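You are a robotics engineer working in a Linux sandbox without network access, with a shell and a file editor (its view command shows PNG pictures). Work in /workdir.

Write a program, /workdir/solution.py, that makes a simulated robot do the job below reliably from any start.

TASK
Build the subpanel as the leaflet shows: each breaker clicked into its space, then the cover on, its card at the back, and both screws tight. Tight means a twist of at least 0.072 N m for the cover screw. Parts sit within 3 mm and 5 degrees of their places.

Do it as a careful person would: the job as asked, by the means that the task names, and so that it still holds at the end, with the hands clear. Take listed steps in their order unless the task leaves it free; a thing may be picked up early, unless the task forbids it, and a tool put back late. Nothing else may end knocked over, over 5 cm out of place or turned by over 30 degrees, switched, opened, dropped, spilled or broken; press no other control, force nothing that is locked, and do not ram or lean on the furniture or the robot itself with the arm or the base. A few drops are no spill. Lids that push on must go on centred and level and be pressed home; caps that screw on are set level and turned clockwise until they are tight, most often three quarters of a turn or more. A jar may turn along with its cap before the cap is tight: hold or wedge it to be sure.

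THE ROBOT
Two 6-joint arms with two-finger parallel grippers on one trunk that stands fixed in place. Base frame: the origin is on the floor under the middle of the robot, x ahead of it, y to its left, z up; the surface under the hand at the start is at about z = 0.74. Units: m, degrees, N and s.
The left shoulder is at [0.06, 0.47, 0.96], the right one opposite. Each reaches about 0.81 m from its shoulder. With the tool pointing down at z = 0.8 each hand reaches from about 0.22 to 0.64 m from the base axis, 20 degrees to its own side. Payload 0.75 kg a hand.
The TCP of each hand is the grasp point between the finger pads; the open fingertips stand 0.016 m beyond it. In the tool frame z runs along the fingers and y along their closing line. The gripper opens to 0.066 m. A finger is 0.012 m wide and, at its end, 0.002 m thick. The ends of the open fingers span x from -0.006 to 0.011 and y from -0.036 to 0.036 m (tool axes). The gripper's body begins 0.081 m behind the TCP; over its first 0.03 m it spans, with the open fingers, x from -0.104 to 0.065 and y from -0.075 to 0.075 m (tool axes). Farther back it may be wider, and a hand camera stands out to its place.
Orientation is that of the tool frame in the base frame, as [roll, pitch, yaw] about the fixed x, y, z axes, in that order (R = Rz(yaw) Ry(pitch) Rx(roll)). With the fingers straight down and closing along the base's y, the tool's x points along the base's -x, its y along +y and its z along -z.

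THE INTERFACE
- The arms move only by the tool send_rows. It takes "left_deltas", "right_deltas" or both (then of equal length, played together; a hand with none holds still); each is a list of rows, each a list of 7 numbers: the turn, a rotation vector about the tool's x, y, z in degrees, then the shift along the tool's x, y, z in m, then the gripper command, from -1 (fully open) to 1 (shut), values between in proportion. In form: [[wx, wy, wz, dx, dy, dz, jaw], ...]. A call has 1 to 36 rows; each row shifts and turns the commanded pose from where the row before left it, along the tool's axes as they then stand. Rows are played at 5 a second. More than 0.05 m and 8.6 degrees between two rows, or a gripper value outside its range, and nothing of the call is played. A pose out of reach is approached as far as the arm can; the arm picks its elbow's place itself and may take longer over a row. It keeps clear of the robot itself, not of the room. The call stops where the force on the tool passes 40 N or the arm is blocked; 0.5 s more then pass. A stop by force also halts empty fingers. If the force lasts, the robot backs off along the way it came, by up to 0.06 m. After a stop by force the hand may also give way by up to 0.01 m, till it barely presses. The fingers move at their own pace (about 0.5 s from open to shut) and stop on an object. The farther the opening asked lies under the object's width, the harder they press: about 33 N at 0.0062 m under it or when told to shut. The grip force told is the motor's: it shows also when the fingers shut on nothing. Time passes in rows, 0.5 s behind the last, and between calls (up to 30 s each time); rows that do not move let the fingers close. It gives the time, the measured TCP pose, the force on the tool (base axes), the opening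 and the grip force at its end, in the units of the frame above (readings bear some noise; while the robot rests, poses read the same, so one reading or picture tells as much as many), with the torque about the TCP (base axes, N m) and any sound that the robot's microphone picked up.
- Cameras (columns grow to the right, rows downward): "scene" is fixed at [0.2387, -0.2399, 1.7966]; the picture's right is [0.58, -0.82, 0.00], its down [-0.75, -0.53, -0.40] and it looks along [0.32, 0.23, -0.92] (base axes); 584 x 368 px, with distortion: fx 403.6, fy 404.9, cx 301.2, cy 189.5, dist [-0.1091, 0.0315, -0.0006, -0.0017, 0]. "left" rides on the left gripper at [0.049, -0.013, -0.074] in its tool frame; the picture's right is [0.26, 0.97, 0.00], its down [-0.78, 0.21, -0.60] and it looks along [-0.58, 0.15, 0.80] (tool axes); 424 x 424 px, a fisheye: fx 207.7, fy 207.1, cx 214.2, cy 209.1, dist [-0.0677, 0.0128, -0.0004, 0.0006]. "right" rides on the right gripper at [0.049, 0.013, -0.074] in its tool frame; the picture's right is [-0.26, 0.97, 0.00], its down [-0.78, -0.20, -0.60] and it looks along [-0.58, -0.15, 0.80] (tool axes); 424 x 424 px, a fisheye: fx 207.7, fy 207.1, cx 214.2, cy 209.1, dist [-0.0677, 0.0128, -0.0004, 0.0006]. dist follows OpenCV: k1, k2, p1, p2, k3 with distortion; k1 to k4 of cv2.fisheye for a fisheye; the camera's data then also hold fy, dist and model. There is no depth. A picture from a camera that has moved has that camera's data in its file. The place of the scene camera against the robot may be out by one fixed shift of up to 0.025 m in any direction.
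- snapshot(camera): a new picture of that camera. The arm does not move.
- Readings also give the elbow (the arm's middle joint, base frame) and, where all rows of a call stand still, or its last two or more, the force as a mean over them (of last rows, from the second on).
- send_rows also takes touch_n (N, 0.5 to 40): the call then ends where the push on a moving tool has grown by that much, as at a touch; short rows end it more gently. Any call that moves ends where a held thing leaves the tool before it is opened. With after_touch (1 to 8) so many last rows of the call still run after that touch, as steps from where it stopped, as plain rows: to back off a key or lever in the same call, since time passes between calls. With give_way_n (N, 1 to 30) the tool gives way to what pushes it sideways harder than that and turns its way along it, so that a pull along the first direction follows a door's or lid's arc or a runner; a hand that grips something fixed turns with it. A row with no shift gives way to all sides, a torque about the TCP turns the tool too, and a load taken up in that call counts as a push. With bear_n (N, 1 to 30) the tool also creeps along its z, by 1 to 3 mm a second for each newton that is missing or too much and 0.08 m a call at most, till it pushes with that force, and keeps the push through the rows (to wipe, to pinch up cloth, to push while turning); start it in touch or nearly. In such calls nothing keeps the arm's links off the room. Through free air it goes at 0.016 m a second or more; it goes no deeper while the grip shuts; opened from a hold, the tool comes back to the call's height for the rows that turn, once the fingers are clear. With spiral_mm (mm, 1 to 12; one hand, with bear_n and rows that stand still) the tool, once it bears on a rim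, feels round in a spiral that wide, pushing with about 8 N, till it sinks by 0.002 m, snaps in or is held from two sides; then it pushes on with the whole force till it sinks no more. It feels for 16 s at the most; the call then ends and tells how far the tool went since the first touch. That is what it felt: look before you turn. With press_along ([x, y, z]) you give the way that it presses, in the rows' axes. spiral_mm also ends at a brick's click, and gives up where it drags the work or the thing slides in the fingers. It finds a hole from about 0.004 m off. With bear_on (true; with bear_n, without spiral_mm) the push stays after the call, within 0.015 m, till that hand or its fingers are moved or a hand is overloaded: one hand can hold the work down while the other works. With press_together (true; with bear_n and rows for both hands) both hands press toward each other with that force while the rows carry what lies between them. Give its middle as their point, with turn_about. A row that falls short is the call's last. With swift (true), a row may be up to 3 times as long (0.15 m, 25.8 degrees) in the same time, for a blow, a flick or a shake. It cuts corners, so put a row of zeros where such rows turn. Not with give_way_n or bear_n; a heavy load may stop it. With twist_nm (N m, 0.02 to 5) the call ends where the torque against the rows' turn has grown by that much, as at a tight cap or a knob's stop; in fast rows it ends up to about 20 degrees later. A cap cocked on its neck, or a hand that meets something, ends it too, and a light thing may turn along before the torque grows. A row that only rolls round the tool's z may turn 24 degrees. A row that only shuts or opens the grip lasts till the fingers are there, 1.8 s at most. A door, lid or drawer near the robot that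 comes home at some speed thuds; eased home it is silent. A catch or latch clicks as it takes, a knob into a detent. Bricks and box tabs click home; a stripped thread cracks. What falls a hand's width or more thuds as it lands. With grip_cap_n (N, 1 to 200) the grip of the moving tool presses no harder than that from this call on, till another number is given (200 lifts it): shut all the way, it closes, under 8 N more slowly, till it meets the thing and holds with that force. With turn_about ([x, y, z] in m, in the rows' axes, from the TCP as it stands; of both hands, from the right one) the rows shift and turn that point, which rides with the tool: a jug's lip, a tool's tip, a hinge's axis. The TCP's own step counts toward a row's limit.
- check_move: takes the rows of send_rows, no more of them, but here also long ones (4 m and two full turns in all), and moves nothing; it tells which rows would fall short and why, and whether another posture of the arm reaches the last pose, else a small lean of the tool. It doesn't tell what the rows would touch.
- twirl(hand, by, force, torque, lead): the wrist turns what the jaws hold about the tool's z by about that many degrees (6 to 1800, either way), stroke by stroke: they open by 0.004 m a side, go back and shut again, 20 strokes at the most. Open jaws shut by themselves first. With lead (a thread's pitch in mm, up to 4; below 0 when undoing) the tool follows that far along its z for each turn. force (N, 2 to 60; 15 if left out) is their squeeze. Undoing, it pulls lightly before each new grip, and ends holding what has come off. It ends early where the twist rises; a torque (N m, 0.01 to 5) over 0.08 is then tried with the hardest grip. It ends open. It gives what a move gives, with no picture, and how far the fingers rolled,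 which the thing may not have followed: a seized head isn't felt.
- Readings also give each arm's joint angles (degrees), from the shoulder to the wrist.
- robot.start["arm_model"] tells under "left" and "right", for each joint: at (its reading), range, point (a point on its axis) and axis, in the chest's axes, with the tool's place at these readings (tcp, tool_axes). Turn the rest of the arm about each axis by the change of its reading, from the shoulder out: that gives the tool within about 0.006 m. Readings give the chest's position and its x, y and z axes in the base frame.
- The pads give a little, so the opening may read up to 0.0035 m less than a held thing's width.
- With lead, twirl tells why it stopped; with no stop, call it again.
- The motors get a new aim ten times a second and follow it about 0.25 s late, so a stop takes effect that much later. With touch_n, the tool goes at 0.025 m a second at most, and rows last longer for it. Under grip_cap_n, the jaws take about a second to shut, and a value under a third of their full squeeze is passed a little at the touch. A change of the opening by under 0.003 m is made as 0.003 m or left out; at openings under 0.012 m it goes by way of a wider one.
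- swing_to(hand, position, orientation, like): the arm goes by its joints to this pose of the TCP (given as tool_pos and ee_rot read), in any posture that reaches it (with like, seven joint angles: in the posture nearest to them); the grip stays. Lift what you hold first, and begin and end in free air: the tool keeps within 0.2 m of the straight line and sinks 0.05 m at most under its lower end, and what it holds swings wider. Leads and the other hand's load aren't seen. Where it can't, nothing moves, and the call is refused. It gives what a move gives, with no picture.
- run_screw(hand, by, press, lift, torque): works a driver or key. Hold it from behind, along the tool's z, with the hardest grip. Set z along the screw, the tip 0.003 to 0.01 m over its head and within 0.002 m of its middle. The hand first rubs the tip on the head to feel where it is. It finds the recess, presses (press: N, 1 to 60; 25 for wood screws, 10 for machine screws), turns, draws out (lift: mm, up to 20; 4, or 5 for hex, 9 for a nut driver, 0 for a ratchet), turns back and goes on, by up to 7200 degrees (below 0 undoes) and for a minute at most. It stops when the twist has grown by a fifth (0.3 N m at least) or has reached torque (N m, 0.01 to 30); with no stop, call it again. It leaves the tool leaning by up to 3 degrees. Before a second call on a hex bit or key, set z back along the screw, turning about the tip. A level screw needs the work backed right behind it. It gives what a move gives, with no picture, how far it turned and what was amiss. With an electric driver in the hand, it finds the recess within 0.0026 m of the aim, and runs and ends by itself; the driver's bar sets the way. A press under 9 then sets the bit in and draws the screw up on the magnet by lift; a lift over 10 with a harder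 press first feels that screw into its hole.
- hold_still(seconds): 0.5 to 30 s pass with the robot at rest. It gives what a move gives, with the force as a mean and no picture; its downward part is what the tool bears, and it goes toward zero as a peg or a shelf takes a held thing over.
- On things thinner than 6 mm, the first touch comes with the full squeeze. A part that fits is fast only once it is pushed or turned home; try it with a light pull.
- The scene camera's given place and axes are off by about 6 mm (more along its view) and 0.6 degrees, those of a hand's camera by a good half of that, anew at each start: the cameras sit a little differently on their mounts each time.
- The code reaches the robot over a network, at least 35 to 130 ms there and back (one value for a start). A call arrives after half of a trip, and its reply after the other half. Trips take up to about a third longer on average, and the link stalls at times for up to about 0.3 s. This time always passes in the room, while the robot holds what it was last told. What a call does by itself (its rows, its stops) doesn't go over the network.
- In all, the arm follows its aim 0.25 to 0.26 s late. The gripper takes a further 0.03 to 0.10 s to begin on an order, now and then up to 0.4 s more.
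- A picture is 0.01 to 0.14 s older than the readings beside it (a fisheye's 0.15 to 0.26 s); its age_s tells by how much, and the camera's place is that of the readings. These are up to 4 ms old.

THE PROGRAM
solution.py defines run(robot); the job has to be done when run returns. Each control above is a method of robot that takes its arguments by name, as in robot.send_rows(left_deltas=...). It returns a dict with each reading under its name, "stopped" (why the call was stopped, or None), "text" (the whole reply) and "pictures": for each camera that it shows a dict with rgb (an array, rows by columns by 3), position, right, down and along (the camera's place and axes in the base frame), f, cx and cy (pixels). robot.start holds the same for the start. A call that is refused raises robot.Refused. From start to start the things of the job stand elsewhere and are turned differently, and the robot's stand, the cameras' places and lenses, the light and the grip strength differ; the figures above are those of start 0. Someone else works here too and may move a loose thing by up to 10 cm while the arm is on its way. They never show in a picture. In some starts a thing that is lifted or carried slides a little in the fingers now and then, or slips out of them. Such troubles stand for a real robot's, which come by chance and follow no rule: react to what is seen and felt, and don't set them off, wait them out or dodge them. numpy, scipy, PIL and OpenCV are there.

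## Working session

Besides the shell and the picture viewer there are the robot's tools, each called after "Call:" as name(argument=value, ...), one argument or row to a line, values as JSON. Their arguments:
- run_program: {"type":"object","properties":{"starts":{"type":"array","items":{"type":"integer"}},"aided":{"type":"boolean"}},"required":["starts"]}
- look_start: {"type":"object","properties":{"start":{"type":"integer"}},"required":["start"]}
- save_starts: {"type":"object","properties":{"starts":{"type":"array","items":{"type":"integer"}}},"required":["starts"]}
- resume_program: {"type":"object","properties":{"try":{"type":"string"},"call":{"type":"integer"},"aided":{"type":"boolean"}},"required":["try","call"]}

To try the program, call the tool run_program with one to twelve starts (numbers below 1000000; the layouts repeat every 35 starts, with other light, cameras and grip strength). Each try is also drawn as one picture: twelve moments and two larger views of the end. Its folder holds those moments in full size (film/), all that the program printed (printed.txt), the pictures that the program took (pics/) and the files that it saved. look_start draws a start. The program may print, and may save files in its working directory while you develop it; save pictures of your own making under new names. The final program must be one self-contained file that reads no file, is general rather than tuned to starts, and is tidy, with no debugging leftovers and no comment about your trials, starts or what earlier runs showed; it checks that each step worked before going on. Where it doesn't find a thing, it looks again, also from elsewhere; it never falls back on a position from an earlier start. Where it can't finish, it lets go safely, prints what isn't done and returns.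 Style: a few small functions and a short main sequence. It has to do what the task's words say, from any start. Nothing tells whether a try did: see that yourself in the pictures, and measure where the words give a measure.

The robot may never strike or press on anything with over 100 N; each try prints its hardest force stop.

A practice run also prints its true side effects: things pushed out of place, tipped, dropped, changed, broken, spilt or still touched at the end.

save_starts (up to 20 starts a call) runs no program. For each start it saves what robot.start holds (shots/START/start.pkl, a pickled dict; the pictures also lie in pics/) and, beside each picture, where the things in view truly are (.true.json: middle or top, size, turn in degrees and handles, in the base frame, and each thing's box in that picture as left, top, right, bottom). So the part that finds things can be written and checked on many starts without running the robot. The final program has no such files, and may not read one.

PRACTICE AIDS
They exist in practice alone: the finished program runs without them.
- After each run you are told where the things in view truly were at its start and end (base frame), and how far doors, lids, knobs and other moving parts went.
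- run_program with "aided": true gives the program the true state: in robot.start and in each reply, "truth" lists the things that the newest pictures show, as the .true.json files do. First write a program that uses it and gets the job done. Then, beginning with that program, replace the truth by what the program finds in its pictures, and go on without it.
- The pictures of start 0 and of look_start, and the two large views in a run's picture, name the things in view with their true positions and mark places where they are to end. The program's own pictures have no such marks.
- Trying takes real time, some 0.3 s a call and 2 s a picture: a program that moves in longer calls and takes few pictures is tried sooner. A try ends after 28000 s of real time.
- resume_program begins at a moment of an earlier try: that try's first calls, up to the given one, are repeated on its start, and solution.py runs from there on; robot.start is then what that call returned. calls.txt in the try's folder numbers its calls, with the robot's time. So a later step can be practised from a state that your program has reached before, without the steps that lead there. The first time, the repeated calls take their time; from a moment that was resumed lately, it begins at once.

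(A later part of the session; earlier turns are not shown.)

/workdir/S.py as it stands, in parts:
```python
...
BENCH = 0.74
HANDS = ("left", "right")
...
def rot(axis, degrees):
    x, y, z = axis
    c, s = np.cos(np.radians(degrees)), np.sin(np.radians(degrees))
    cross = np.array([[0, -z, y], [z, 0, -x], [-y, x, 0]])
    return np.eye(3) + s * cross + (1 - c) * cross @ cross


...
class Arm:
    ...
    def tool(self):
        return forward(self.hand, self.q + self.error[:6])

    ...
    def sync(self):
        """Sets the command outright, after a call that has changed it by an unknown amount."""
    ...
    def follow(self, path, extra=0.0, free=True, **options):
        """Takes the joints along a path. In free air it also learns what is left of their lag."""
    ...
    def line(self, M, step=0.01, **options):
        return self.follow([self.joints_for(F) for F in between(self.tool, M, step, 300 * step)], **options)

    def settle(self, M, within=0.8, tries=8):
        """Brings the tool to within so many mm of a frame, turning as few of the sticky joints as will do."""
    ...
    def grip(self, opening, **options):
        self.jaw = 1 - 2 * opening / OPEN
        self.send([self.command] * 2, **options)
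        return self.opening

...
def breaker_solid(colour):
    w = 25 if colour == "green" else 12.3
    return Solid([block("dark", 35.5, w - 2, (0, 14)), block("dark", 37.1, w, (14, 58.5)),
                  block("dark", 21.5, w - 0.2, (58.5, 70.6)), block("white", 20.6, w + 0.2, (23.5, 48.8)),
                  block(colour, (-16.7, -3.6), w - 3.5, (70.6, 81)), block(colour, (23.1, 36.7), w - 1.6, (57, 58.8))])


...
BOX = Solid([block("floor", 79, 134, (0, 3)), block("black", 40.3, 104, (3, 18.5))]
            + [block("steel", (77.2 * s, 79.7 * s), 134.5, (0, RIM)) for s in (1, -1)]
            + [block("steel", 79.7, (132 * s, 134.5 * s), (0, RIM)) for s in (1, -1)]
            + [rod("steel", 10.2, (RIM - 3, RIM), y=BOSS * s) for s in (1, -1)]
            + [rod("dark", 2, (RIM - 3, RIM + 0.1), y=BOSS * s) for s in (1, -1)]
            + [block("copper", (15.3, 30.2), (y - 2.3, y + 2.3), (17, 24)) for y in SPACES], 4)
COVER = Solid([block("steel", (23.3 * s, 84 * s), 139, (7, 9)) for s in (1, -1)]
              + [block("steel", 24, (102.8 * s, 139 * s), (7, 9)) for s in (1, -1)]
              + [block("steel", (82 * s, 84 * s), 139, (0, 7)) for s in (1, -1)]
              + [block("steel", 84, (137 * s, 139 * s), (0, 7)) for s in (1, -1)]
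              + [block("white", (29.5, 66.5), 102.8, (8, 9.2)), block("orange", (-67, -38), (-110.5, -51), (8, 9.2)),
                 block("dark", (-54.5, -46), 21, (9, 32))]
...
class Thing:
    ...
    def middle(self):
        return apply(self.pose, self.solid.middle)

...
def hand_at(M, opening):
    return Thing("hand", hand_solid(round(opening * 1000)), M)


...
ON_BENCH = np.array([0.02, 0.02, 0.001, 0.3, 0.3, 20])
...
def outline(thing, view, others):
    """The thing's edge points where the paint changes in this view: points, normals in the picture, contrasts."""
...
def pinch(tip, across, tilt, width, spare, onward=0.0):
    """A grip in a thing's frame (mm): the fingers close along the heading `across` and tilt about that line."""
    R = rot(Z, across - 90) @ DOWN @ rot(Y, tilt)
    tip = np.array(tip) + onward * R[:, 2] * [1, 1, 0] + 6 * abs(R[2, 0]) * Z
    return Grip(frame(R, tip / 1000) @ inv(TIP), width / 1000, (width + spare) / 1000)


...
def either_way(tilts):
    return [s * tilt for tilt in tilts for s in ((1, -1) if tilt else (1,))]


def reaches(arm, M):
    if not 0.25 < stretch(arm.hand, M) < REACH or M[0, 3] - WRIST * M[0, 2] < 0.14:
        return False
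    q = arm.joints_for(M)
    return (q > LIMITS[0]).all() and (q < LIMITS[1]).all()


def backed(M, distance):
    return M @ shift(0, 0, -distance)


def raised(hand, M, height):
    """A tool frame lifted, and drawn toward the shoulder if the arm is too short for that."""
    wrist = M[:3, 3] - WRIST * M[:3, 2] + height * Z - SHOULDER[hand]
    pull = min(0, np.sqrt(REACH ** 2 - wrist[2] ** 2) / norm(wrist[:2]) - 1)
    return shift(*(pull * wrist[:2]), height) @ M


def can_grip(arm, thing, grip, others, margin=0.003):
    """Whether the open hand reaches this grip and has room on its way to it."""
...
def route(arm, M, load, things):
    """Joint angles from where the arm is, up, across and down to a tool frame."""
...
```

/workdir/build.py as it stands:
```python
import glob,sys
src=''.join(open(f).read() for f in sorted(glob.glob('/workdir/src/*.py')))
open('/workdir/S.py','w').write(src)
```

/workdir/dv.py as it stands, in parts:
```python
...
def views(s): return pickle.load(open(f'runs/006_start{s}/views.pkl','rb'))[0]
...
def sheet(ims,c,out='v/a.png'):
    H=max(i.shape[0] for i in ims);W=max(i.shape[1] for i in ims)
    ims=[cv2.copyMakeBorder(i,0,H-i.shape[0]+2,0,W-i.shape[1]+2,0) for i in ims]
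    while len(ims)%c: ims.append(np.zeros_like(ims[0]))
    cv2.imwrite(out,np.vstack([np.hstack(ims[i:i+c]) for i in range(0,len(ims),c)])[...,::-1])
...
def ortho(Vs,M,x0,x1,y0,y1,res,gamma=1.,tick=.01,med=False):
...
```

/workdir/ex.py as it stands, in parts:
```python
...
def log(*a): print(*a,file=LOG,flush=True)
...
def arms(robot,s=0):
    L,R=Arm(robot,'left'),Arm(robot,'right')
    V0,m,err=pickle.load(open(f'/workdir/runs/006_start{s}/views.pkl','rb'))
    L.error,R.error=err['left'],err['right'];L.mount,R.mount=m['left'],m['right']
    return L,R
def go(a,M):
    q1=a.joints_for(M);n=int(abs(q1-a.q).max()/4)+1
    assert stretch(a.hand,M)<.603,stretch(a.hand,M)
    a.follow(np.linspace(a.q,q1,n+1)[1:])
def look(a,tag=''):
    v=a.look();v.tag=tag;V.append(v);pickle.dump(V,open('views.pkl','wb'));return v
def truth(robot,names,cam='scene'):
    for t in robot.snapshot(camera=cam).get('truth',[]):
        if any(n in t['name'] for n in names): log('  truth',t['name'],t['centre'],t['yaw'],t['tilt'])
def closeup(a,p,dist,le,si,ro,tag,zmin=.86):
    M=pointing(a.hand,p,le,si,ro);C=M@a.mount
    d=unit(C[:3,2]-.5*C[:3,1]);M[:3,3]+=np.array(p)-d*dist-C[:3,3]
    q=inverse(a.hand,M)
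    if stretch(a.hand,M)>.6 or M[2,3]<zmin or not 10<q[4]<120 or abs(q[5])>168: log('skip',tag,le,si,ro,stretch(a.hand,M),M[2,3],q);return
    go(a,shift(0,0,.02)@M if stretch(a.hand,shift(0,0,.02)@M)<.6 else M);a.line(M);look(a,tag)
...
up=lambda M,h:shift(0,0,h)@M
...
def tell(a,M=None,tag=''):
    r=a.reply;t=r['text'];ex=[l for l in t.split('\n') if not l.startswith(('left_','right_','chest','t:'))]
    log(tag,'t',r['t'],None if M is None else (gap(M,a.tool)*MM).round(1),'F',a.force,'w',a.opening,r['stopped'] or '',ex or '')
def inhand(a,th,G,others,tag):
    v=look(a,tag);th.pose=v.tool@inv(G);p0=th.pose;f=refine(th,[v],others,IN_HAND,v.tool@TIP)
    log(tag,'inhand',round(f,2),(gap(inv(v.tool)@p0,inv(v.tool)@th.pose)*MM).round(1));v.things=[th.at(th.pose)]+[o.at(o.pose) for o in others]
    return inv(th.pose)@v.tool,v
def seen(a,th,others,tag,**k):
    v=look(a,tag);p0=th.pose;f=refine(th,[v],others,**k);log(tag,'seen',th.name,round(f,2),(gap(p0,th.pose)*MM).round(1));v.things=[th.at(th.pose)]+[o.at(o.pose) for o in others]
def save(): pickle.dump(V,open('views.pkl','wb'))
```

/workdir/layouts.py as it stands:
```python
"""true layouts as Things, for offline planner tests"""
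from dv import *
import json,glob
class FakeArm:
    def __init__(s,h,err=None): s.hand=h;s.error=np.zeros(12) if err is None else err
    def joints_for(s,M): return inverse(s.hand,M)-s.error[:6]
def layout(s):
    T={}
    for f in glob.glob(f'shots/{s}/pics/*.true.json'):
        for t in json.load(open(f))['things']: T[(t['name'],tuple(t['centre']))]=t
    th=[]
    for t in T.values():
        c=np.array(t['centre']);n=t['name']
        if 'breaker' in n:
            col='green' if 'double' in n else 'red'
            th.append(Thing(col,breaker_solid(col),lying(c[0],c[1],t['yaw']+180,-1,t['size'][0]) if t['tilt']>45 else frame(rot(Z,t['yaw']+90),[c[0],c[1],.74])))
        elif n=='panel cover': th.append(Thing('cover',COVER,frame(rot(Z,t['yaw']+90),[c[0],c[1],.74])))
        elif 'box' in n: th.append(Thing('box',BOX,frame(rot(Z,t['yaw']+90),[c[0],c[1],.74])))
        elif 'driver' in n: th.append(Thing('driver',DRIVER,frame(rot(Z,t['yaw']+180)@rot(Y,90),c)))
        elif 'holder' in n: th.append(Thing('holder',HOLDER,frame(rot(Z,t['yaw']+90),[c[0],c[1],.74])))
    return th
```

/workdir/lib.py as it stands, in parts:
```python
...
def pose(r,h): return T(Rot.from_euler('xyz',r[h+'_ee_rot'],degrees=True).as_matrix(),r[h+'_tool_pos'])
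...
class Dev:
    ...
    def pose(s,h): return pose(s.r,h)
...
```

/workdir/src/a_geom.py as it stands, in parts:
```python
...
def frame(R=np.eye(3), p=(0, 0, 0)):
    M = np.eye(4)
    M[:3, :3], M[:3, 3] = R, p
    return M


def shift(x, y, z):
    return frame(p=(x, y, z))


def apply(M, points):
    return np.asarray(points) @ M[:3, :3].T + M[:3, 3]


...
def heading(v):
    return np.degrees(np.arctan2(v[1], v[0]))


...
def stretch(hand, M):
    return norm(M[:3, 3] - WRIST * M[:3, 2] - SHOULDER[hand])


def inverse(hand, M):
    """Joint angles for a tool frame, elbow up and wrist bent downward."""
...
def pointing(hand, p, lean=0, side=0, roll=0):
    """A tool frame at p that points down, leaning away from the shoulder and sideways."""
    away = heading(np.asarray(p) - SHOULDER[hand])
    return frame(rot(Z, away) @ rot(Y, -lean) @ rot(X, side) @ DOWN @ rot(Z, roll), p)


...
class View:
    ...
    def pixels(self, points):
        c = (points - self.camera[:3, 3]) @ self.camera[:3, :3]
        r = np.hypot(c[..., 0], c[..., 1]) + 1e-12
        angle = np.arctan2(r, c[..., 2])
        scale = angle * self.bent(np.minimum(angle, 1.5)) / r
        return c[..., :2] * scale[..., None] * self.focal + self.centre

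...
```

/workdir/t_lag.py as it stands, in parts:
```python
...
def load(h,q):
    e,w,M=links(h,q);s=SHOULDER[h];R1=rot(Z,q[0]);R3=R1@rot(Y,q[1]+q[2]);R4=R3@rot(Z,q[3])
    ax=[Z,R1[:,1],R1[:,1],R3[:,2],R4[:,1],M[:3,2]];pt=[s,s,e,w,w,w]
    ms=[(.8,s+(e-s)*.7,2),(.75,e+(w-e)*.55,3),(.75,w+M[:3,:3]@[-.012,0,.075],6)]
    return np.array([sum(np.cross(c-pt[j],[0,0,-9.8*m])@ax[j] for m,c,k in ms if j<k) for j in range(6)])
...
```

View /workdir/v/a.png

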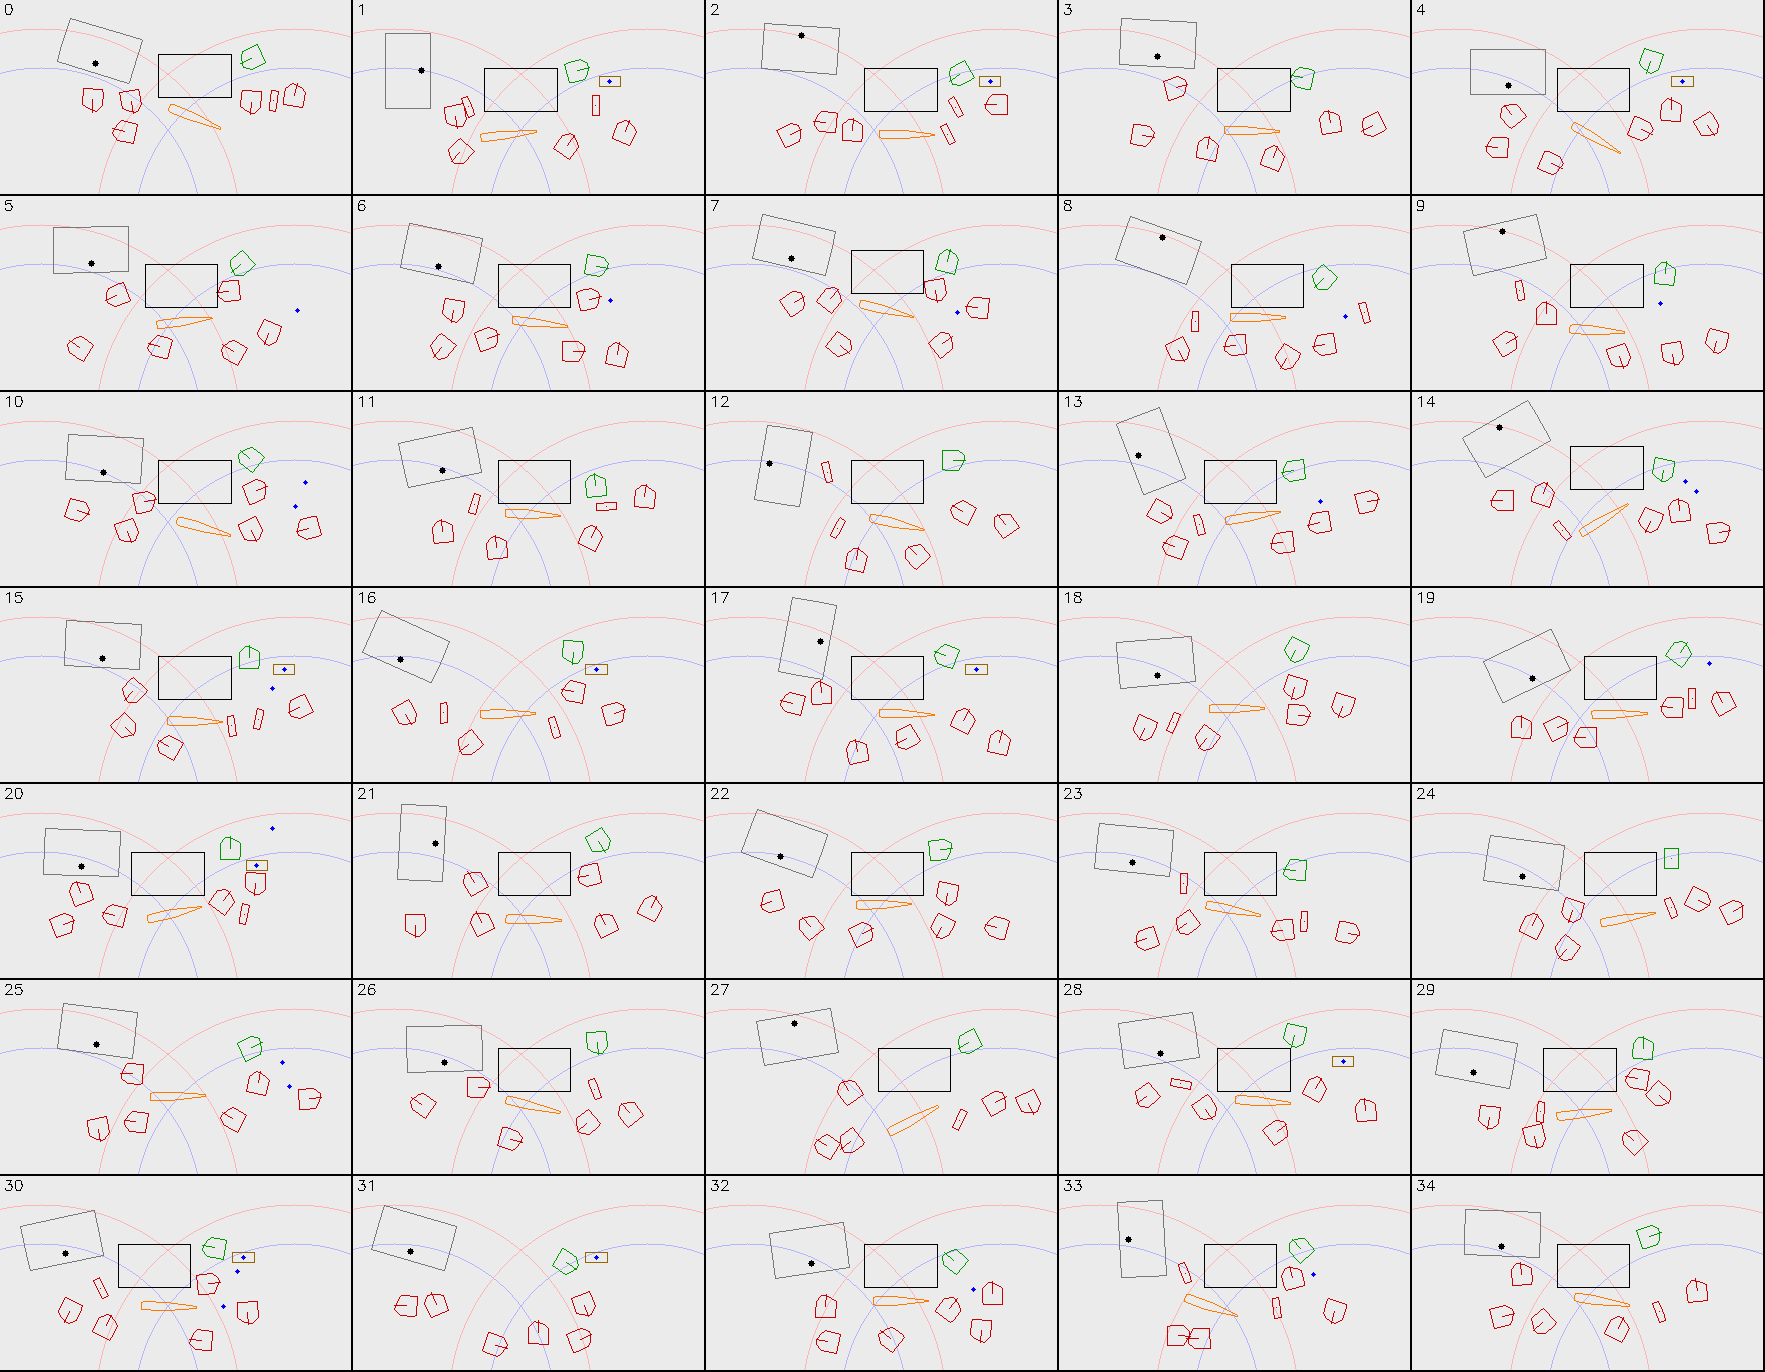

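```bash
cd /workdir; cat > t1.py <<'E'
from layouts import *
for s in range(3):
    for t in pickle.load(open('v/things.pkl','rb'))[s]:
        if t.solid.radius<.05 and t.name not in('red','blue','yellow','green') or t.name=='cover': print(s,t.name,t.pose[:3,3],t.pose[:3,2],heading(t.pose[:3,0]).round(1))
names=set()
for s in range(35):
    for f in glob.glob(f'shots/{s}/pics/*.true.json'):
        for t in json.load(open(f))['things']:
            names.add(t['name'])
            if 'screw' in t['name'] and 'driver' not in t['name']: print(s,t['name'],t['centre'],t['size'],t['yaw'],t['tilt'],t['foot_top_z'])
print(names)
E
python3 t1.py | sort -u | head -70; sed -n 100,112p runs/010_start0/calls.txt | cut -c1-200; cat runs/010_start0/solution.py
```

```text
0 cover [0.7142 0.2601 0.7425] [-0.0106  0.0033  0.9999] -16.7
1 cover [0.6391 0.4127 0.741 ] [-0.0006 -0.0061  1.    ] 89.6
1 cover screw holder [0.6, -0.33, 0.749] [0.08, 0.038, 0.019] -90.0 0 [0.74, 0.759]
10 cover screw [0.476, -0.471, 0.743] [0.009, 0.009, 0.022] -149.0 82 [0.736, 0.75]
10 cover screw [0.568, -0.511, 0.743] [0.009, 0.009, 0.022] -7.0 82 [0.736, 0.75]
13 cover screw [0.495, -0.347, 0.743] [0.009, 0.009, 0.022] -70.0 82 [0.736, 0.75]
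14 cover screw [0.534, -0.433, 0.743] [0.009, 0.009, 0.022] 148.0 82 [0.736, 0.75]
14 cover screw [0.571, -0.392, 0.743] [0.009, 0.009, 0.022] -75.0 82 [0.736, 0.75]
15 cover screw [0.53, -0.389, 0.743] [0.009, 0.009, 0.022] 54.0 82 [0.737, 0.75]
15 cover screw holder [0.6, -0.43, 0.749] [0.08, 0.038, 0.019] -90.0 0 [0.74, 0.759]
16 cover screw holder [0.6, -0.28, 0.749] [0.08, 0.038, 0.019] -90.0 0 [0.74, 0.759]
17 cover screw holder [0.6, -0.38, 0.749] [0.08, 0.038, 0.019] -90.0 0 [0.74, 0.759]
19 cover screw [0.622, -0.48, 0.76] [0.009, 0.009, 0.022] -121.0 0 [0.749, 0.771]
2 cover [0.7115 0.284  0.7412] [-0.0047  0.0016  1.    ] 177.4
2 cover screw holder [0.6, -0.43, 0.749] [0.08, 0.038, 0.019] -90.0 0 [0.74, 0.759]
20 cover screw [0.738, -0.388, 0.743] [0.009, 0.009, 0.022] 117.0 82 [0.737, 0.75]
20 cover screw holder [0.6, -0.33, 0.749] [0.08, 0.038, 0.019] -90.0 0 [0.74, 0.759]
25 cover screw [0.508, -0.45, 0.743] [0.009, 0.009, 0.022] 149.0 82 [0.736, 0.75]
25 cover screw [0.596, -0.424, 0.743] [0.009, 0.009, 0.022] -128.0 82 [0.736, 0.75]
28 cover screw holder [0.6, -0.43, 0.749] [0.08, 0.038, 0.019] -90.0 0 [0.74, 0.759]
30 cover screw [0.418, -0.205, 0.743] [0.009, 0.009, 0.022] -155.0 82 [0.736, 0.75]
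30 cover screw [0.548, -0.256, 0.743] [0.009, 0.009, 0.022] -88.0 82 [0.736, 0.75]
30 cover screw holder [0.6, -0.28, 0.749] [0.08, 0.038, 0.019] -90.0 0 [0.74, 0.759]
31 cover screw holder [0.6, -0.28, 0.749] [0.08, 0.038, 0.019] -90.0 0 [0.74, 0.759]
32 cover screw [0.483, -0.368, 0.743] [0.009, 0.009, 0.022] -151.0 82 [0.736, 0.75]
33 cover screw [0.538, -0.319, 0.743] [0.009, 0.009, 0.022] -115.0 82 [0.736, 0.75]
4 cover screw holder [0.6, -0.38, 0.749] [0.08, 0.038, 0.019] -90.0 0 [0.74, 0.759]
5 cover screw [0.478, -0.481, 0.743] [0.009, 0.009, 0.022] -78.0 82 [0.736, 0.75]
6 cover screw [0.513, -0.333, 0.743] [0.009, 0.009, 0.022] 21.0 82 [0.736, 0.75]
7 cover screw [0.471, -0.311, 0.743] [0.009, 0.009, 0.022] -93.0 82 [0.736, 0.75]
8 cover screw [0.454, -0.438, 0.743] [0.009, 0.009, 0.022] 98.0 82 [0.736, 0.75]
9 cover screw [0.503, -0.297, 0.743] [0.009, 0.009, 0.022] -96.0 82 [0.736, 0.75]
{'double breaker', 'single breaker', 'cover screw', 'panel cover', 'panel screwdriver', 'subpanel box', 'cover screw holder', 'leaflet'}
100 221.3 s send_rows
101 221.5 s snapshot
102 225.9 s send_rows
103 227.5 s send_rows
104 227.6 s snapshot
105 235.5 s send_rows
106 238.3 s send_rows
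107 240.0 s send_rows
108 240.1 s snapshot
109 245.7 s send_rows
import sys; sys.path.insert(0,'/workdir')
from ex import *
def run(robot):
    L,R=arms(robot);L.sync();R.sync();up=lambda M,h:shift(0,0,h)@M
    go(L,pointing('left',[.3,.5,1.0]))
    # screwdriver
    G=frame(rot(Z,68)@rot(Y,-20)@DOWN,[.483,-.048,.762])
    go(R,up(G,.12));R.line(up(G,.03));look(R,'driver');R.line(G);log('grip',R.grip(0),R.reply['right_grip_force'])
    R.line(up(G,.13));look(R,'driver held')
    P=frame(rot(Z,-30)@rot(Y,-20)@DOWN,[.42,-.7,.764]);go(R,up(P,.13));R.line(P);R.grip(OPEN);R.line(up(P,.15))
    # box
    G=frame(rot(X,35)@rot(Z,90)@DOWN,[.541,-.097,.808]);R.grip(.04)
    go(R,up(G,.1));R.line(up(G,.04));look(R,'wall');R.line(G);log('grip',R.grip(0),R.force);truth(robot,['box'])
    for d in ([-.05,0,0],[-.1,0,0],[-.15,0,0],[-.2,0,0],[-.2,.04,0],[-.2,-.01,0]):
        T=shift(*d)@G;R.line(T,.008,free=False);log(d,gap(R.tool,T),R.force,R.opening,R.reply['right_torque']);truth(robot,['box'])
    R.grip(.03);R.line(up(R.tool,.08));R.grip(OPEN);truth(robot,['box'])
    for p in ([.42,-.11,.77],[.42,-.19,.77]):
        for le,si,ro in [(0,0,0),(20,0,0),(-20,0,0),(0,25,0),(0,-25,0),(5,0,90),(5,0,-90),(10,0,160)]:
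            closeup(R,p,.19,le,si,ro,'box',.845)
    go(R,pointing('right',[.5,-.3,.95]))
    for le,si,ro in [(5,0,0),(25,0,0),(10,20,0),(10,-20,0),(15,0,90),(15,0,-90)]:
        closeup(R,[.615,-.35,.745],.2,le,si,ro,'screw',.85)
    go(R,pointing('right',[.3,-.5,1.0]))
```

```bash
cd /workdir; cat > t1.py <<'E'
from dv import *
V=[v for v in pickle.load(open('runs/010_start0/views.pkl','rb')) if v.tag=='screw']
print(len(V))
ims=[V[0].rgb,ortho(V,shift(.58,-.37,.742),-.12,.12,-.14,.14,.0006)]
sheet(ims,2)
E
python3 t1.py; grep -i -A3 screw runs/010_start0/printed.txt | head; ls runs/010_start0/pics | head
```

```text
6
000_left.json
000_left.png
000_right.json
000_right.png
000_scene.json
000_scene.png
008_right.json
008_right.png
013_right.json
013_right.png
```

View /workdir/v/a.png

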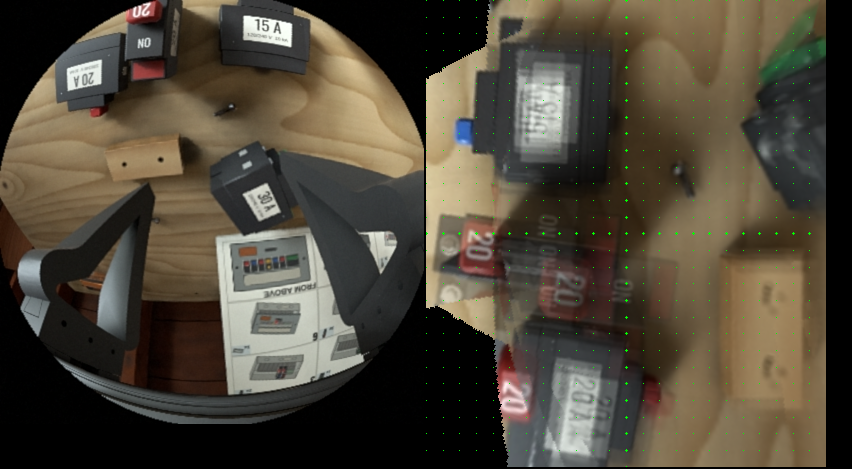

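```bash
cd /workdir
cat > t1.py <<'E'
from layouts import *
L=FakeArm('left')
def tab_grips(along,across):
    return [pinch((-50.2,0,12),a,t,42,18) for t in either_way(along) for a in (90,270)]+[pinch((-50.2,0,12),a,t,8.5,22) for t in either_way(across) for a in (0,180)]
for s in range(35):
    c=[t for t in layout(s) if t.name=='cover'][0]
    o=[]
    for kind,acs,w in(('along',(90,270),42),('across',(0,180),8.5)):
        for t in range(0,70,5):
            if any(can_grip(L,c,pinch((-50.2,0,12),a,tt,w,18),[]) and hand_at(c.pose@pinch((-50.2,0,12),a,tt,w,18).frame,.03).lowest>BENCH+.0105 for tt in either_way([t]) for a in acs): o.append((kind,t));break
    print(s,round(heading(c.pose[:3,0])),o,end=' | ')
old=pickle.load(open('v/things.pkl','rb'))[0]
print([(t.name,t.middle.round(3)) for t in old])
E
python3 t1.py
```

```text
0 -17 [('along', 15)] | 1 90 [('along', 0), ('across', 0)] | 2 176 [] | 3 -3 [('along', 25)] | 4 0 [('along', 0), ('across', 0)] | 5 1 [('along', 10)] | 6 -12 [('along', 5)] | 7 -13 [('along', 15)] | 8 161 [('along', 45)] | 9 -167 [] | 10 -3 [('along', 0), ('across', 0)] | 11 12 [('along', 0), ('across', 0)] | 12 -100 [('along', 0), ('across', 0)] | 13 -69 [('along', 15), ('across', 10)] | 14 -150 [] | 15 -3 [('along', 10)] | 16 -24 [('along', 0), ('across', 0)] | 17 79 [('across', 35)] | 18 5 [('along', 0), ('across', 0)] | 19 25 [('along', 0), ('across', 0)] | 20 -2 [('along', 0), ('across', 0)] | 21 87 [('across', 15)] | 22 -20 [('along', 0), ('across', 0)] | 23 -6 [('along', 0), ('across', 0)] | 24 -8 [('along', 0), ('across', 0)] | 25 -7 [('along', 15)] | 26 1 [('along', 0), ('across', 0)] | 27 -170 [('along', 40)] | 28 8 [('along', 5), ('across', 10)] | 29 -11 [('along', 0), ('across', 0)] | 30 12 [('along', 0), ('across', 0)] | 31 -16 [('along',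 0), ('across', 0)] | 32 8 [('along', 0), ('across', 0)] | 33 -87 [('across', 5)] | 34 -2 [('along', 5), ('across', 20)] | [('cover', array([0.714, 0.26 , 0.759])), ('green', array([ 0.69 , -0.303,  0.766])), ('red', array([0.526, 0.141, 0.753])), ('blue', array([ 0.528, -0.302,  0.754])), ('yellow', array([0.415, 0.165, 0.752])), ('red', array([ 0.535, -0.386,  0.782])), ('blue', array([0.531, 0.285, 0.752])), ('red', array([ 0.555, -0.463,  0.753])), ('driver', array([ 0.465, -0.099,  0.752])), ('box', array([ 0.621, -0.094,  0.779]))]
```

```bash
cd /workdir; cat >> ex.py <<'E'
def tab_grips(along,across):
    return [pinch((-50.2,0,12),a,t,42,18) for t in either_way(along) for a in (90,270)]+[pinch((-50.2,0,12),a,t,8.5,22) for t in either_way(across) for a in (0,180)]
def travel(a,M,load,things): a.follow(route(a,M,load,things))
def take(a,th,grip,others,tag,loose=ON_BENCH,sink=0):
    a.grip(grip.opening);travel(a,backed(th.pose@grip.frame,.04),[],others);seen(a,th,others,tag,loose=loose)
    M=backed(th.pose@grip.frame,.015);a.line(M);a.settle(M);seen(a,th,others,tag,loose=loose)
    M=up(th.pose@grip.frame,-sink);a.line(M,free=not sink)
    if not sink: a.settle(M)
    tell(a,M,tag+' at');look(a,tag+' at');a.grip(0);tell(a,M,tag+' shut')
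def resumed(robot):
    robot.start.setdefault('pictures',{})
    for h in HANDS:
        if h not in robot.start['pictures']: robot.start['pictures'][h]=robot.snapshot(camera=h)['pictures'][h]
    L,R=arms(robot);L.sync();R.sync();return L,R
def lying_screw(x,y,head): return frame(rot(Z,head)@rot(Y,82),[x,y,BENCH+.0044])@shift(0,0,-.0202)
E
cat > solution.py <<'E'
import sys; sys.path.insert(0,'/workdir')
from ex import *
def run(robot):
    L,R=resumed(robot)
    old=pickle.load(open('/workdir/v/things.pkl','rb'))[0]
    br=[Thing(t.name,breaker_solid(t.name),t.pose) for t in old[1:8]]
    box=Thing('box',BOX,frame(rot(Z,2),[.4151,-.1061,.74]));cover=Thing('cover',COVER,old[0].pose)
    others=br+[box]
    g=[g for g in tab_grips([20],[]) if can_grip(L,cover,g,others) and g.frame[2,0]>0][0]
    take(L,cover,g,others,'cover');L.line(raised('left',L.tool,.06));tell(L)
    G,v=inhand(L,cover,g.frame,others,'lifted');truth(robot,['panel cover'])
    g=g._replace(frame=G)
    P=frame(rot(Z,0),[.33,.45,.74])
    travel(L,up(P@G,.03),[(cover,g)],others);G,v=inhand(L,cover,G,others,'over');truth(robot,['panel cover'])
    L.line(up(P@G,-.003),free=False);L.grip(g.opening);L.line(up(L.tool,.05));cover.pose=P;seen(L,cover,others,'put')
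    T=box.pose@shift(0,0,.067)
    g=[g for g in tab_grips([],[25]) if can_grip(L,cover,g,others) and reaches(L,T@g.frame)];log([(x.frame[:3,0],x.frame[:3,2]) for x in g]);g=g[0]
    take(L,cover,g,others,'cover2');L.line(raised('left',L.tool,.06));tell(L)
    G,v=inhand(L,cover,g.frame,others,'lifted');truth(robot,['panel cover']);g=g._replace(frame=G)
    travel(L,up(T@G,.03),[(cover,g)],others);G,v=inhand(L,cover,G,others,'over');truth(robot,['panel cover','box'])
    L.line(up(T@G,.01));L.settle(up(T@G,.01));G,v=inhand(L,cover,G,others,'over')
    for h in (6,3,0,-3,-6): M=up(T@G,h/1000);L.line(M,free=False);tell(L,M,'h%d'%h)
    truth(robot,['panel cover','box']);L.grip(g.opening);L.line(up(L.tool,.06));cover.pose=T;seen(L,cover,others,'on');truth(robot,['panel cover','box'])
    travel(L,pointing('left',[.3,.5,1.0]),[],others)
    for p in (apply(T,[0,0,0]),apply(T,[0,-.12,0]),apply(T,[0,.1,0])):
        for le,si,ro in [(5,0,0),(25,0,0),(10,20,0),(10,-20,0),(15,0,90),(15,0,-90)]:
            closeup(R,p,.17,le,si,ro,'covered',.86)
    go(R,pointing('right',[.4,-.4,.95]))
    save()
E
python3 build.py
```

```text
(no output)
```

Call:
resume_program(
  try="010_start0",
  call=109,
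  aided=true,
)

```text
start 0: the program crashed; ended at 248 s after 4 calls; force stops 0; side effects: none; picture: runs/012_start0/film.png
truly, at the start (base frame, m): panel cover middle [0.714, 0.253, 0.756], turned -107.0 degrees; double breaker middle [0.686, -0.311, 0.765], turned -64.0 degrees; single breaker middle [0.526, 0.136, 0.752], turned 10.0 degrees; single breaker middle [0.524, -0.308, 0.752], turned -4.0 degrees; single breaker middle [0.415, 0.16, 0.752], turned -102.0 degrees; single breaker middle [0.529, -0.392, 0.782], turned -98.0 degrees; single breaker middle [0.532, 0.278, 0.752], turned -2.0 degrees; single breaker middle [0.549, -0.47, 0.752], turned 169.0 degrees; panel screwdriver middle [0.465, -0.1, 0.755], turned -112.0 degrees; subpanel box middle [0.62, -0.1, 0.777], turned -90.0 degrees
truly, at the end (base frame, m): panel cover middle [0.714, 0.253, 0.756], turned -107.0 degrees; double breaker middle [0.686, -0.311, 0.765], turned -64.0 degrees; single breaker middle [0.526, 0.136, 0.752], turned 10.0 degrees; single breaker middle [0.524, -0.308, 0.752], turned -4.0 degrees; single breaker middle [0.415, 0.16, 0.752], turned -102.0 degrees; single breaker middle [0.529, -0.392, 0.782], turned -98.0 degrees; single breaker middle [0.532, 0.278, 0.752], turned -2.0 degrees; single breaker middle [0.549, -0.47, 0.752], turned 169.0 degrees; panel screwdriver middle [0.365, -0.678, 0.755], turned 152.0 degrees; cover screw holder middle [0.65, -0.43, 0.749], turned -90.0 degrees
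Traceback (most recent call last):
  File "solution.py", line 9, in run
    g=[g for g in tab_grips([20],[]) if can_grip(L,cover,g,others) and g.frame[2,0]>0][0]
      ~~~~~~~~~~~~~~~~~~~~~~~~~~~~~~~~~~~~~~~~~~~~~~~~~~~~~~~~~~~~~~~~~~~~~~~~~~~~~~~~^^^
IndexError: list index out of range
```

```bash
cd /workdir; cat > t1.py <<'E'
from layouts import *
from ex import tab_grips
err=pickle.load(open('runs/006_start0/views.pkl','rb'))[2];print(err)
L=FakeArm('left',err['left'])
old=pickle.load(open('/workdir/v/things.pkl','rb'))[0]
br=[Thing(t.name,breaker_solid(t.name),t.pose) for t in old[1:8]];cover=Thing('cover',COVER,old[0].pose)
for t in (15,20,25,30):
  for g in tab_grips([t],[]):
    M=cover.pose@g.frame;print(t,g.frame[:3,2],g.frame[:3,0],stretch('left',M).round(3),L.joints_for(M).round(),reaches(L,M),can_grip(L,cover,g,br),can_grip(L,cover,g,[]))
E
python3 t1.py
```

```text
{'left': array([ 0.1798, -0.0251,  0.0722,  1.1857,  0.8712,  0.8125,  0.0007, -0.0003,  0.    , -0.1763,  0.0716,  0.016 ]), 'right': array([ 0.2642, -0.0704, -0.0312,  1.2208, -1.354 , -2.2665, -0.0011, -0.0004,  0.0004, -0.0465, -0.3184, -0.0386])}
15 [-0.2588  0.     -0.9659] [-0.9659  0.      0.2588] 0.693 [-18.  78.  11.  -1. 104.  -2.] False False False
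15 [ 0.2588 -0.     -0.9659] [ 0.9659 -0.      0.2588] 0.576 [-18.  60.  48.  -1.  55. 178.] False False False
15 [ 0.2588  0.     -0.9659] [-0.9659  0.     -0.2588] 0.581 [-18.  62.  44.  -1.  57.  -2.] True True True
15 [-0.2588  0.     -0.9659] [ 0.9659 -0.     -0.2588] 0.687 [-18.  78.  11.  -1. 104. 178.] False False False
20 [-0.342   0.     -0.9397] [-0.9397  0.      0.342 ] 0.711 [-18.  79.  11.  -2. 108.  -2.] False False False
20 [ 0.342  -0.     -0.9397] [ 0.9397 -0.      0.342 ] 0.558 [-18.  56.  57.  -1.  45. 177.] False False False
20 [ 0.342   0.     -0.9397] [-0.9397  0.     -0.342 ] 0.563 [-18.  57.  54.  -1.  47.  -3.] True True True
20 [-0.342   0.     -0.9397] [ 0.9397 -0.     -0.342 ] 0.705 [-18.  79.  11.  -2. 109. 178.] False False False
25 [-0.4226  0.     -0.9063] [-0.9063  0.      0.4226] 0.729 [-18.  79.  11.  -2. 113.  -2.] False False False
25 [ 0.4226 -0.     -0.9063] [ 0.9063 -0.      0.4226] 0.541 [-18.  53.  65.  -0.  35. 177.] False False False
25 [ 0.4226  0.     -0.9063] [-0.9063  0.     -0.4226] 0.546 [-18.  54.  63.  -0.  37.  -3.] True True True
25 [-0.4226  0.     -0.9063] [ 0.9063 -0.     -0.4226] 0.723 [-18.  79.  11.  -2. 113. 178.] False False False
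30 [-0.5    0.    -0.866] [-0.866  0.     0.5  ] 0.745 [-18.  80.  11.  -2. 117.  -2.] False False False
30 [ 0.5   -0.    -0.866] [ 0.866 -0.     0.5  ] 0.524 [-18.  51.  71.   0.  26. 176.] False False False
30 [ 0.5    0.    -0.866] [-0.866  0.    -0.5  ] 0.529 [-18.  52.  69.   0.  27.  -3.] True True True
30 [-0.5    0.    -0.866] [ 0.866 -0.    -0.5  ] 0.74 [-18.  80.  11.  -2. 117. 178.] False False False
```

```bash
cd /workdir; sed -i 's/ and g.frame\[2,0\]>0\]/]/' solution.py
```

```text
(no output)
```

Call:
resume_program(
  try="010_start0",
  call=109,
  aided=true,
)

```text
start 0: the program crashed; ended at 290 s after 33 calls; force stops 0; side effects: none; picture: runs/013_start0/film.png
truly, at the start (base frame, m): panel cover middle [0.714, 0.253, 0.756], turned -107.0 degrees; double breaker middle [0.686, -0.311, 0.765], turned -64.0 degrees; single breaker middle [0.526, 0.136, 0.752], turned 10.0 degrees; single breaker middle [0.524, -0.308, 0.752], turned -4.0 degrees; single breaker middle [0.415, 0.16, 0.752], turned -102.0 degrees; single breaker middle [0.529, -0.392, 0.782], turned -98.0 degrees; single breaker middle [0.532, 0.278, 0.752], turned -2.0 degrees; single breaker middle [0.549, -0.47, 0.752], turned 169.0 degrees; panel screwdriver middle [0.465, -0.1, 0.755], turned -112.0 degrees; subpanel box middle [0.62, -0.1, 0.777], turned -90.0 degrees
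truly, at the end (base frame, m): panel cover middle [0.349, 0.44, 0.769], turned -91.0 degrees; double breaker middle [0.686, -0.311, 0.765], turned -64.0 degrees; single breaker middle [0.494, 0.139, 0.752], turned 50.0 degrees; single breaker middle [0.524, -0.308, 0.752], turned -4.0 degrees; single breaker middle [0.415, 0.16, 0.752], turned -102.0 degrees; single breaker middle [0.529, -0.392, 0.782], turned -98.0 degrees; single breaker middle [0.385, 0.365, 0.752], turned 73.0 degrees; single breaker middle [0.549, -0.47, 0.752], turned 169.0 degrees; panel screwdriver middle [0.365, -0.678, 0.755], turned 152.0 degrees; cover screw holder middle [0.65, -0.43, 0.749], turned -90.0 degrees
Traceback (most recent call last):
  File "solution.py", line 17, in run
    g=[g for g in tab_grips([],[25]) if can_grip(L,cover,g,others) and reaches(L,T@g.frame)];log([(x.frame[:3,0],x.frame[:3,2]) for x in g]);g=g[0]
                                                                                                                                               ~^^^
IndexError: list index out of range
```

```bash
cd /workdir; cat runs/013_start0/log.txt; cat > t1.py <<'E'
from dv import *
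import sys
V=pickle.load(open(f'runs/{sys.argv[1]}/views.pkl','rb'))
sel=[v for v in V if any(k in v.tag for k in sys.argv[3:])] if len(sys.argv)>3 else V
ims=[]
for v in sel:
    im=v.rgb.copy()
    for t in getattr(v,'things',[])[:1]:
        P,n,_=outline(t,v,v.things[1:])
        for u in v.pixels(P): cv2.circle(im,tuple(np.round(u).astype(int).tolist()),0,(0,255,0),-1)
    cv2.putText(im,v.tag,(3,14),0,.5,(255,255,0));ims.append(im)
sheet(ims,int(sys.argv[2]))
E
cp t1.py sv.py; python3 sv.py 013_start0 3
```

```text
cover seen cover 0.84 [-2.2  1.2  0.2 -0.   0.1  0.1]
cover seen cover 0.82 [ 0.2 -0.1  0.3 -0.  -0.2 -0.1]
cover at t 270.8 [-0.2  0.4 -1.1  0.5  0.1 -0.2] F [-8.   3.5  1.2] w 0.0601  ["left joints allow a turn about the tool's z of: [170.0, -170.0]"]
cover shut t 272.2 [ 0.   0.5 -1.2  0.6  0.   0.1] F [0.9 1.4 4.1] w 0.0436  ["left joints allow a turn about the tool's z of: [170.0, -170.0]"]
 t 274.6 None F [ 14.8  -4.4 -12.8] w 0.0436  ["left joints allow a turn about the tool's z of: [170.0, -170.0]"]
lifted inhand 0.79 [0.2 0.5 0.  0.3 0.6 0.1]
  truth panel cover [0.702, 0.258, 0.764] -107.0 5
over inhand 0.79 [0.4 0.7 0.3 0.2 0.6 0.2]
  truth panel cover [0.688, 0.261, 0.771] -107.0 10
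put seen cover 0.13 [-12.7   3.1   1.6   0.2   0.2  13.1]
[]
```

View /workdir/v/a.png

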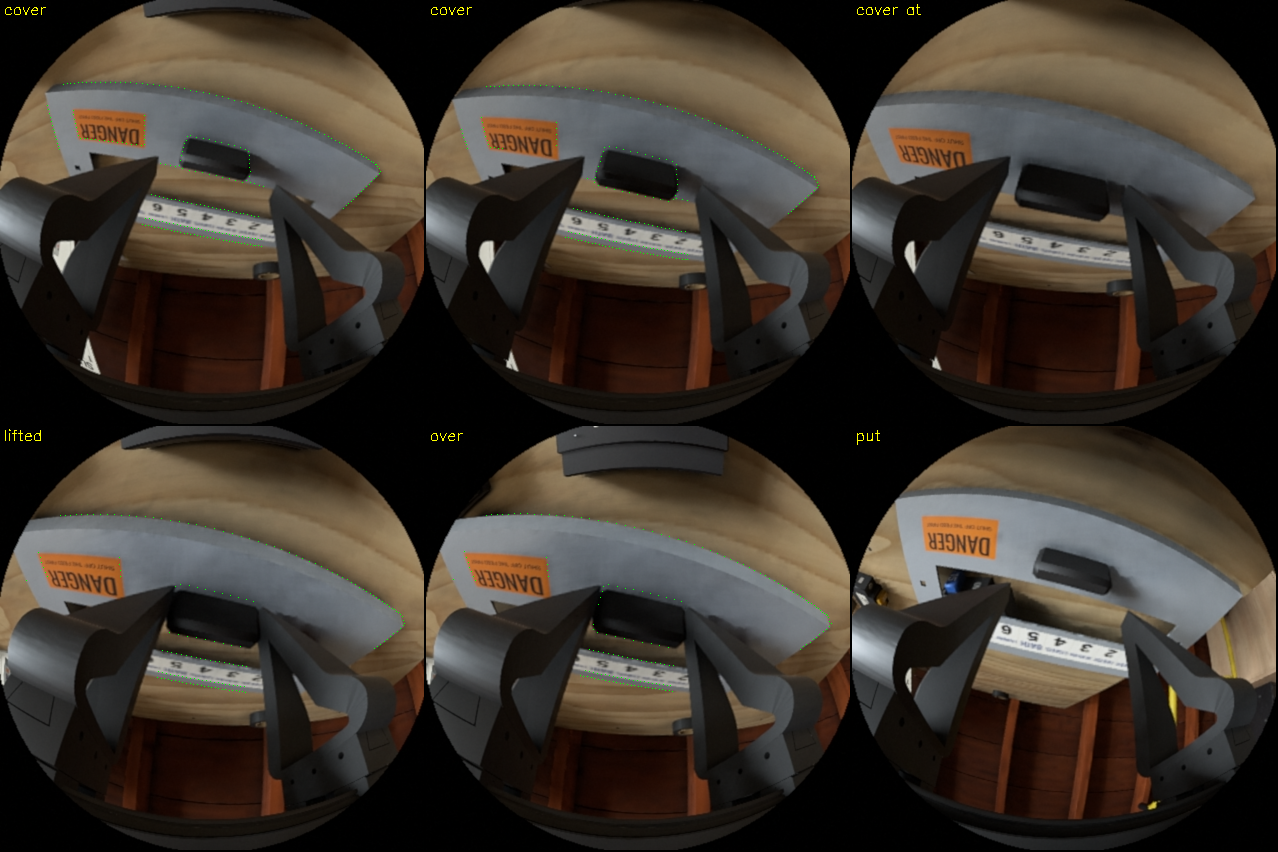

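```bash
cd /workdir; cat > t1.py <<'E'
from dv import *
V=pickle.load(open('runs/013_start0/views.pkl','rb'))
for v in V: print(v.tag,v.tool[:3,3],v.tool[:3,2],v.q.round(1),stretch('left',v.tool).round(3))
M=raised('left',V[2].tool,.06);print(M[:3,3],inverse('left',M))
E
python3 t1.py; tail -n 30 runs/013_start0/calls.txt | tr '\n' ';'; cat runs/013_start0/printed.txt | head -20
```

```text
cover [0.6486 0.2783 0.8081] [ 0.3334 -0.0961 -0.9379] [-18.5  50.8  60.3  -0.2  47.7  -2.9] 0.551
cover [0.6555 0.2789 0.7886] [ 0.3303 -0.1035 -0.9382] [-18.   54.1  57.7  -1.   47.   -2.2] 0.557
cover at [0.6606 0.277  0.7721] [ 0.3378 -0.0935 -0.9366] [-18.3  56.9  55.6   0.1  46.1  -2.7] 0.561
lifted [0.6493 0.28   0.7847] [ 0.2708 -0.0703 -0.9601] [-18.4  55.8  54.2   0.1  52.9  -3.3] 0.564
over [0.6374 0.2823 0.7965] [ 0.1888 -0.0482 -0.9808] [-18.4  55.7  51.2  -0.3  61.   -3.2] 0.569
put [0.2896 0.4448 0.809 ] [ 0.4388 -0.0148 -0.8985] [  -9.1   -6.2  163.2  132.5    3.4 -143.7] 0.147
[0.6606 0.277  0.8321] [-18.1134  51.5627  54.0596   1.1489  53.8859  -1.6525]
113 247.7 s swing_to;114 249.0 s send_rows;115 254.6 s send_rows;116 254.7 s snapshot;117 256.4 s send_rows;118 258.0 s send_rows;119 259.2 s send_rows;120 260.5 s send_rows;121 261.7 s send_rows;122 262.9 s send_rows;123 264.2 s send_rows;124 264.3 s snapshot;125 265.8 s send_rows;126 267.1 s send_rows;127 268.3 s send_rows;128 269.5 s send_rows;129 270.8 s send_rows;130 270.9 s snapshot;131 272.2 s send_rows;132 274.6 s send_rows;133 274.7 s snapshot;134 274.9 s snapshot;135 276.5 s send_rows;136 276.7 s snapshot;137 276.9 s snapshot;138 284.7 s send_rows;139 286.7 s send_rows;140 287.9 s send_rows;141 289.6 s send_rows;142 289.7 s snapshot;Traceback (most recent call last):
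  File "<frozen runpy>", line 203, in _run_module_as_main
  File "<frozen runpy>", line 88, in _run_code
  File "solution.py", line 17, in run
    g=[g for g in tab_grips([],[25]) if can_grip(L,cover,g,others) and reaches(L,T@g.frame)];log([(x.frame[:3,0],x.frame[:3,2]) for x in g]);g=g[0]
                                                                                                                                               ~^^^
IndexError: list index out of range
```

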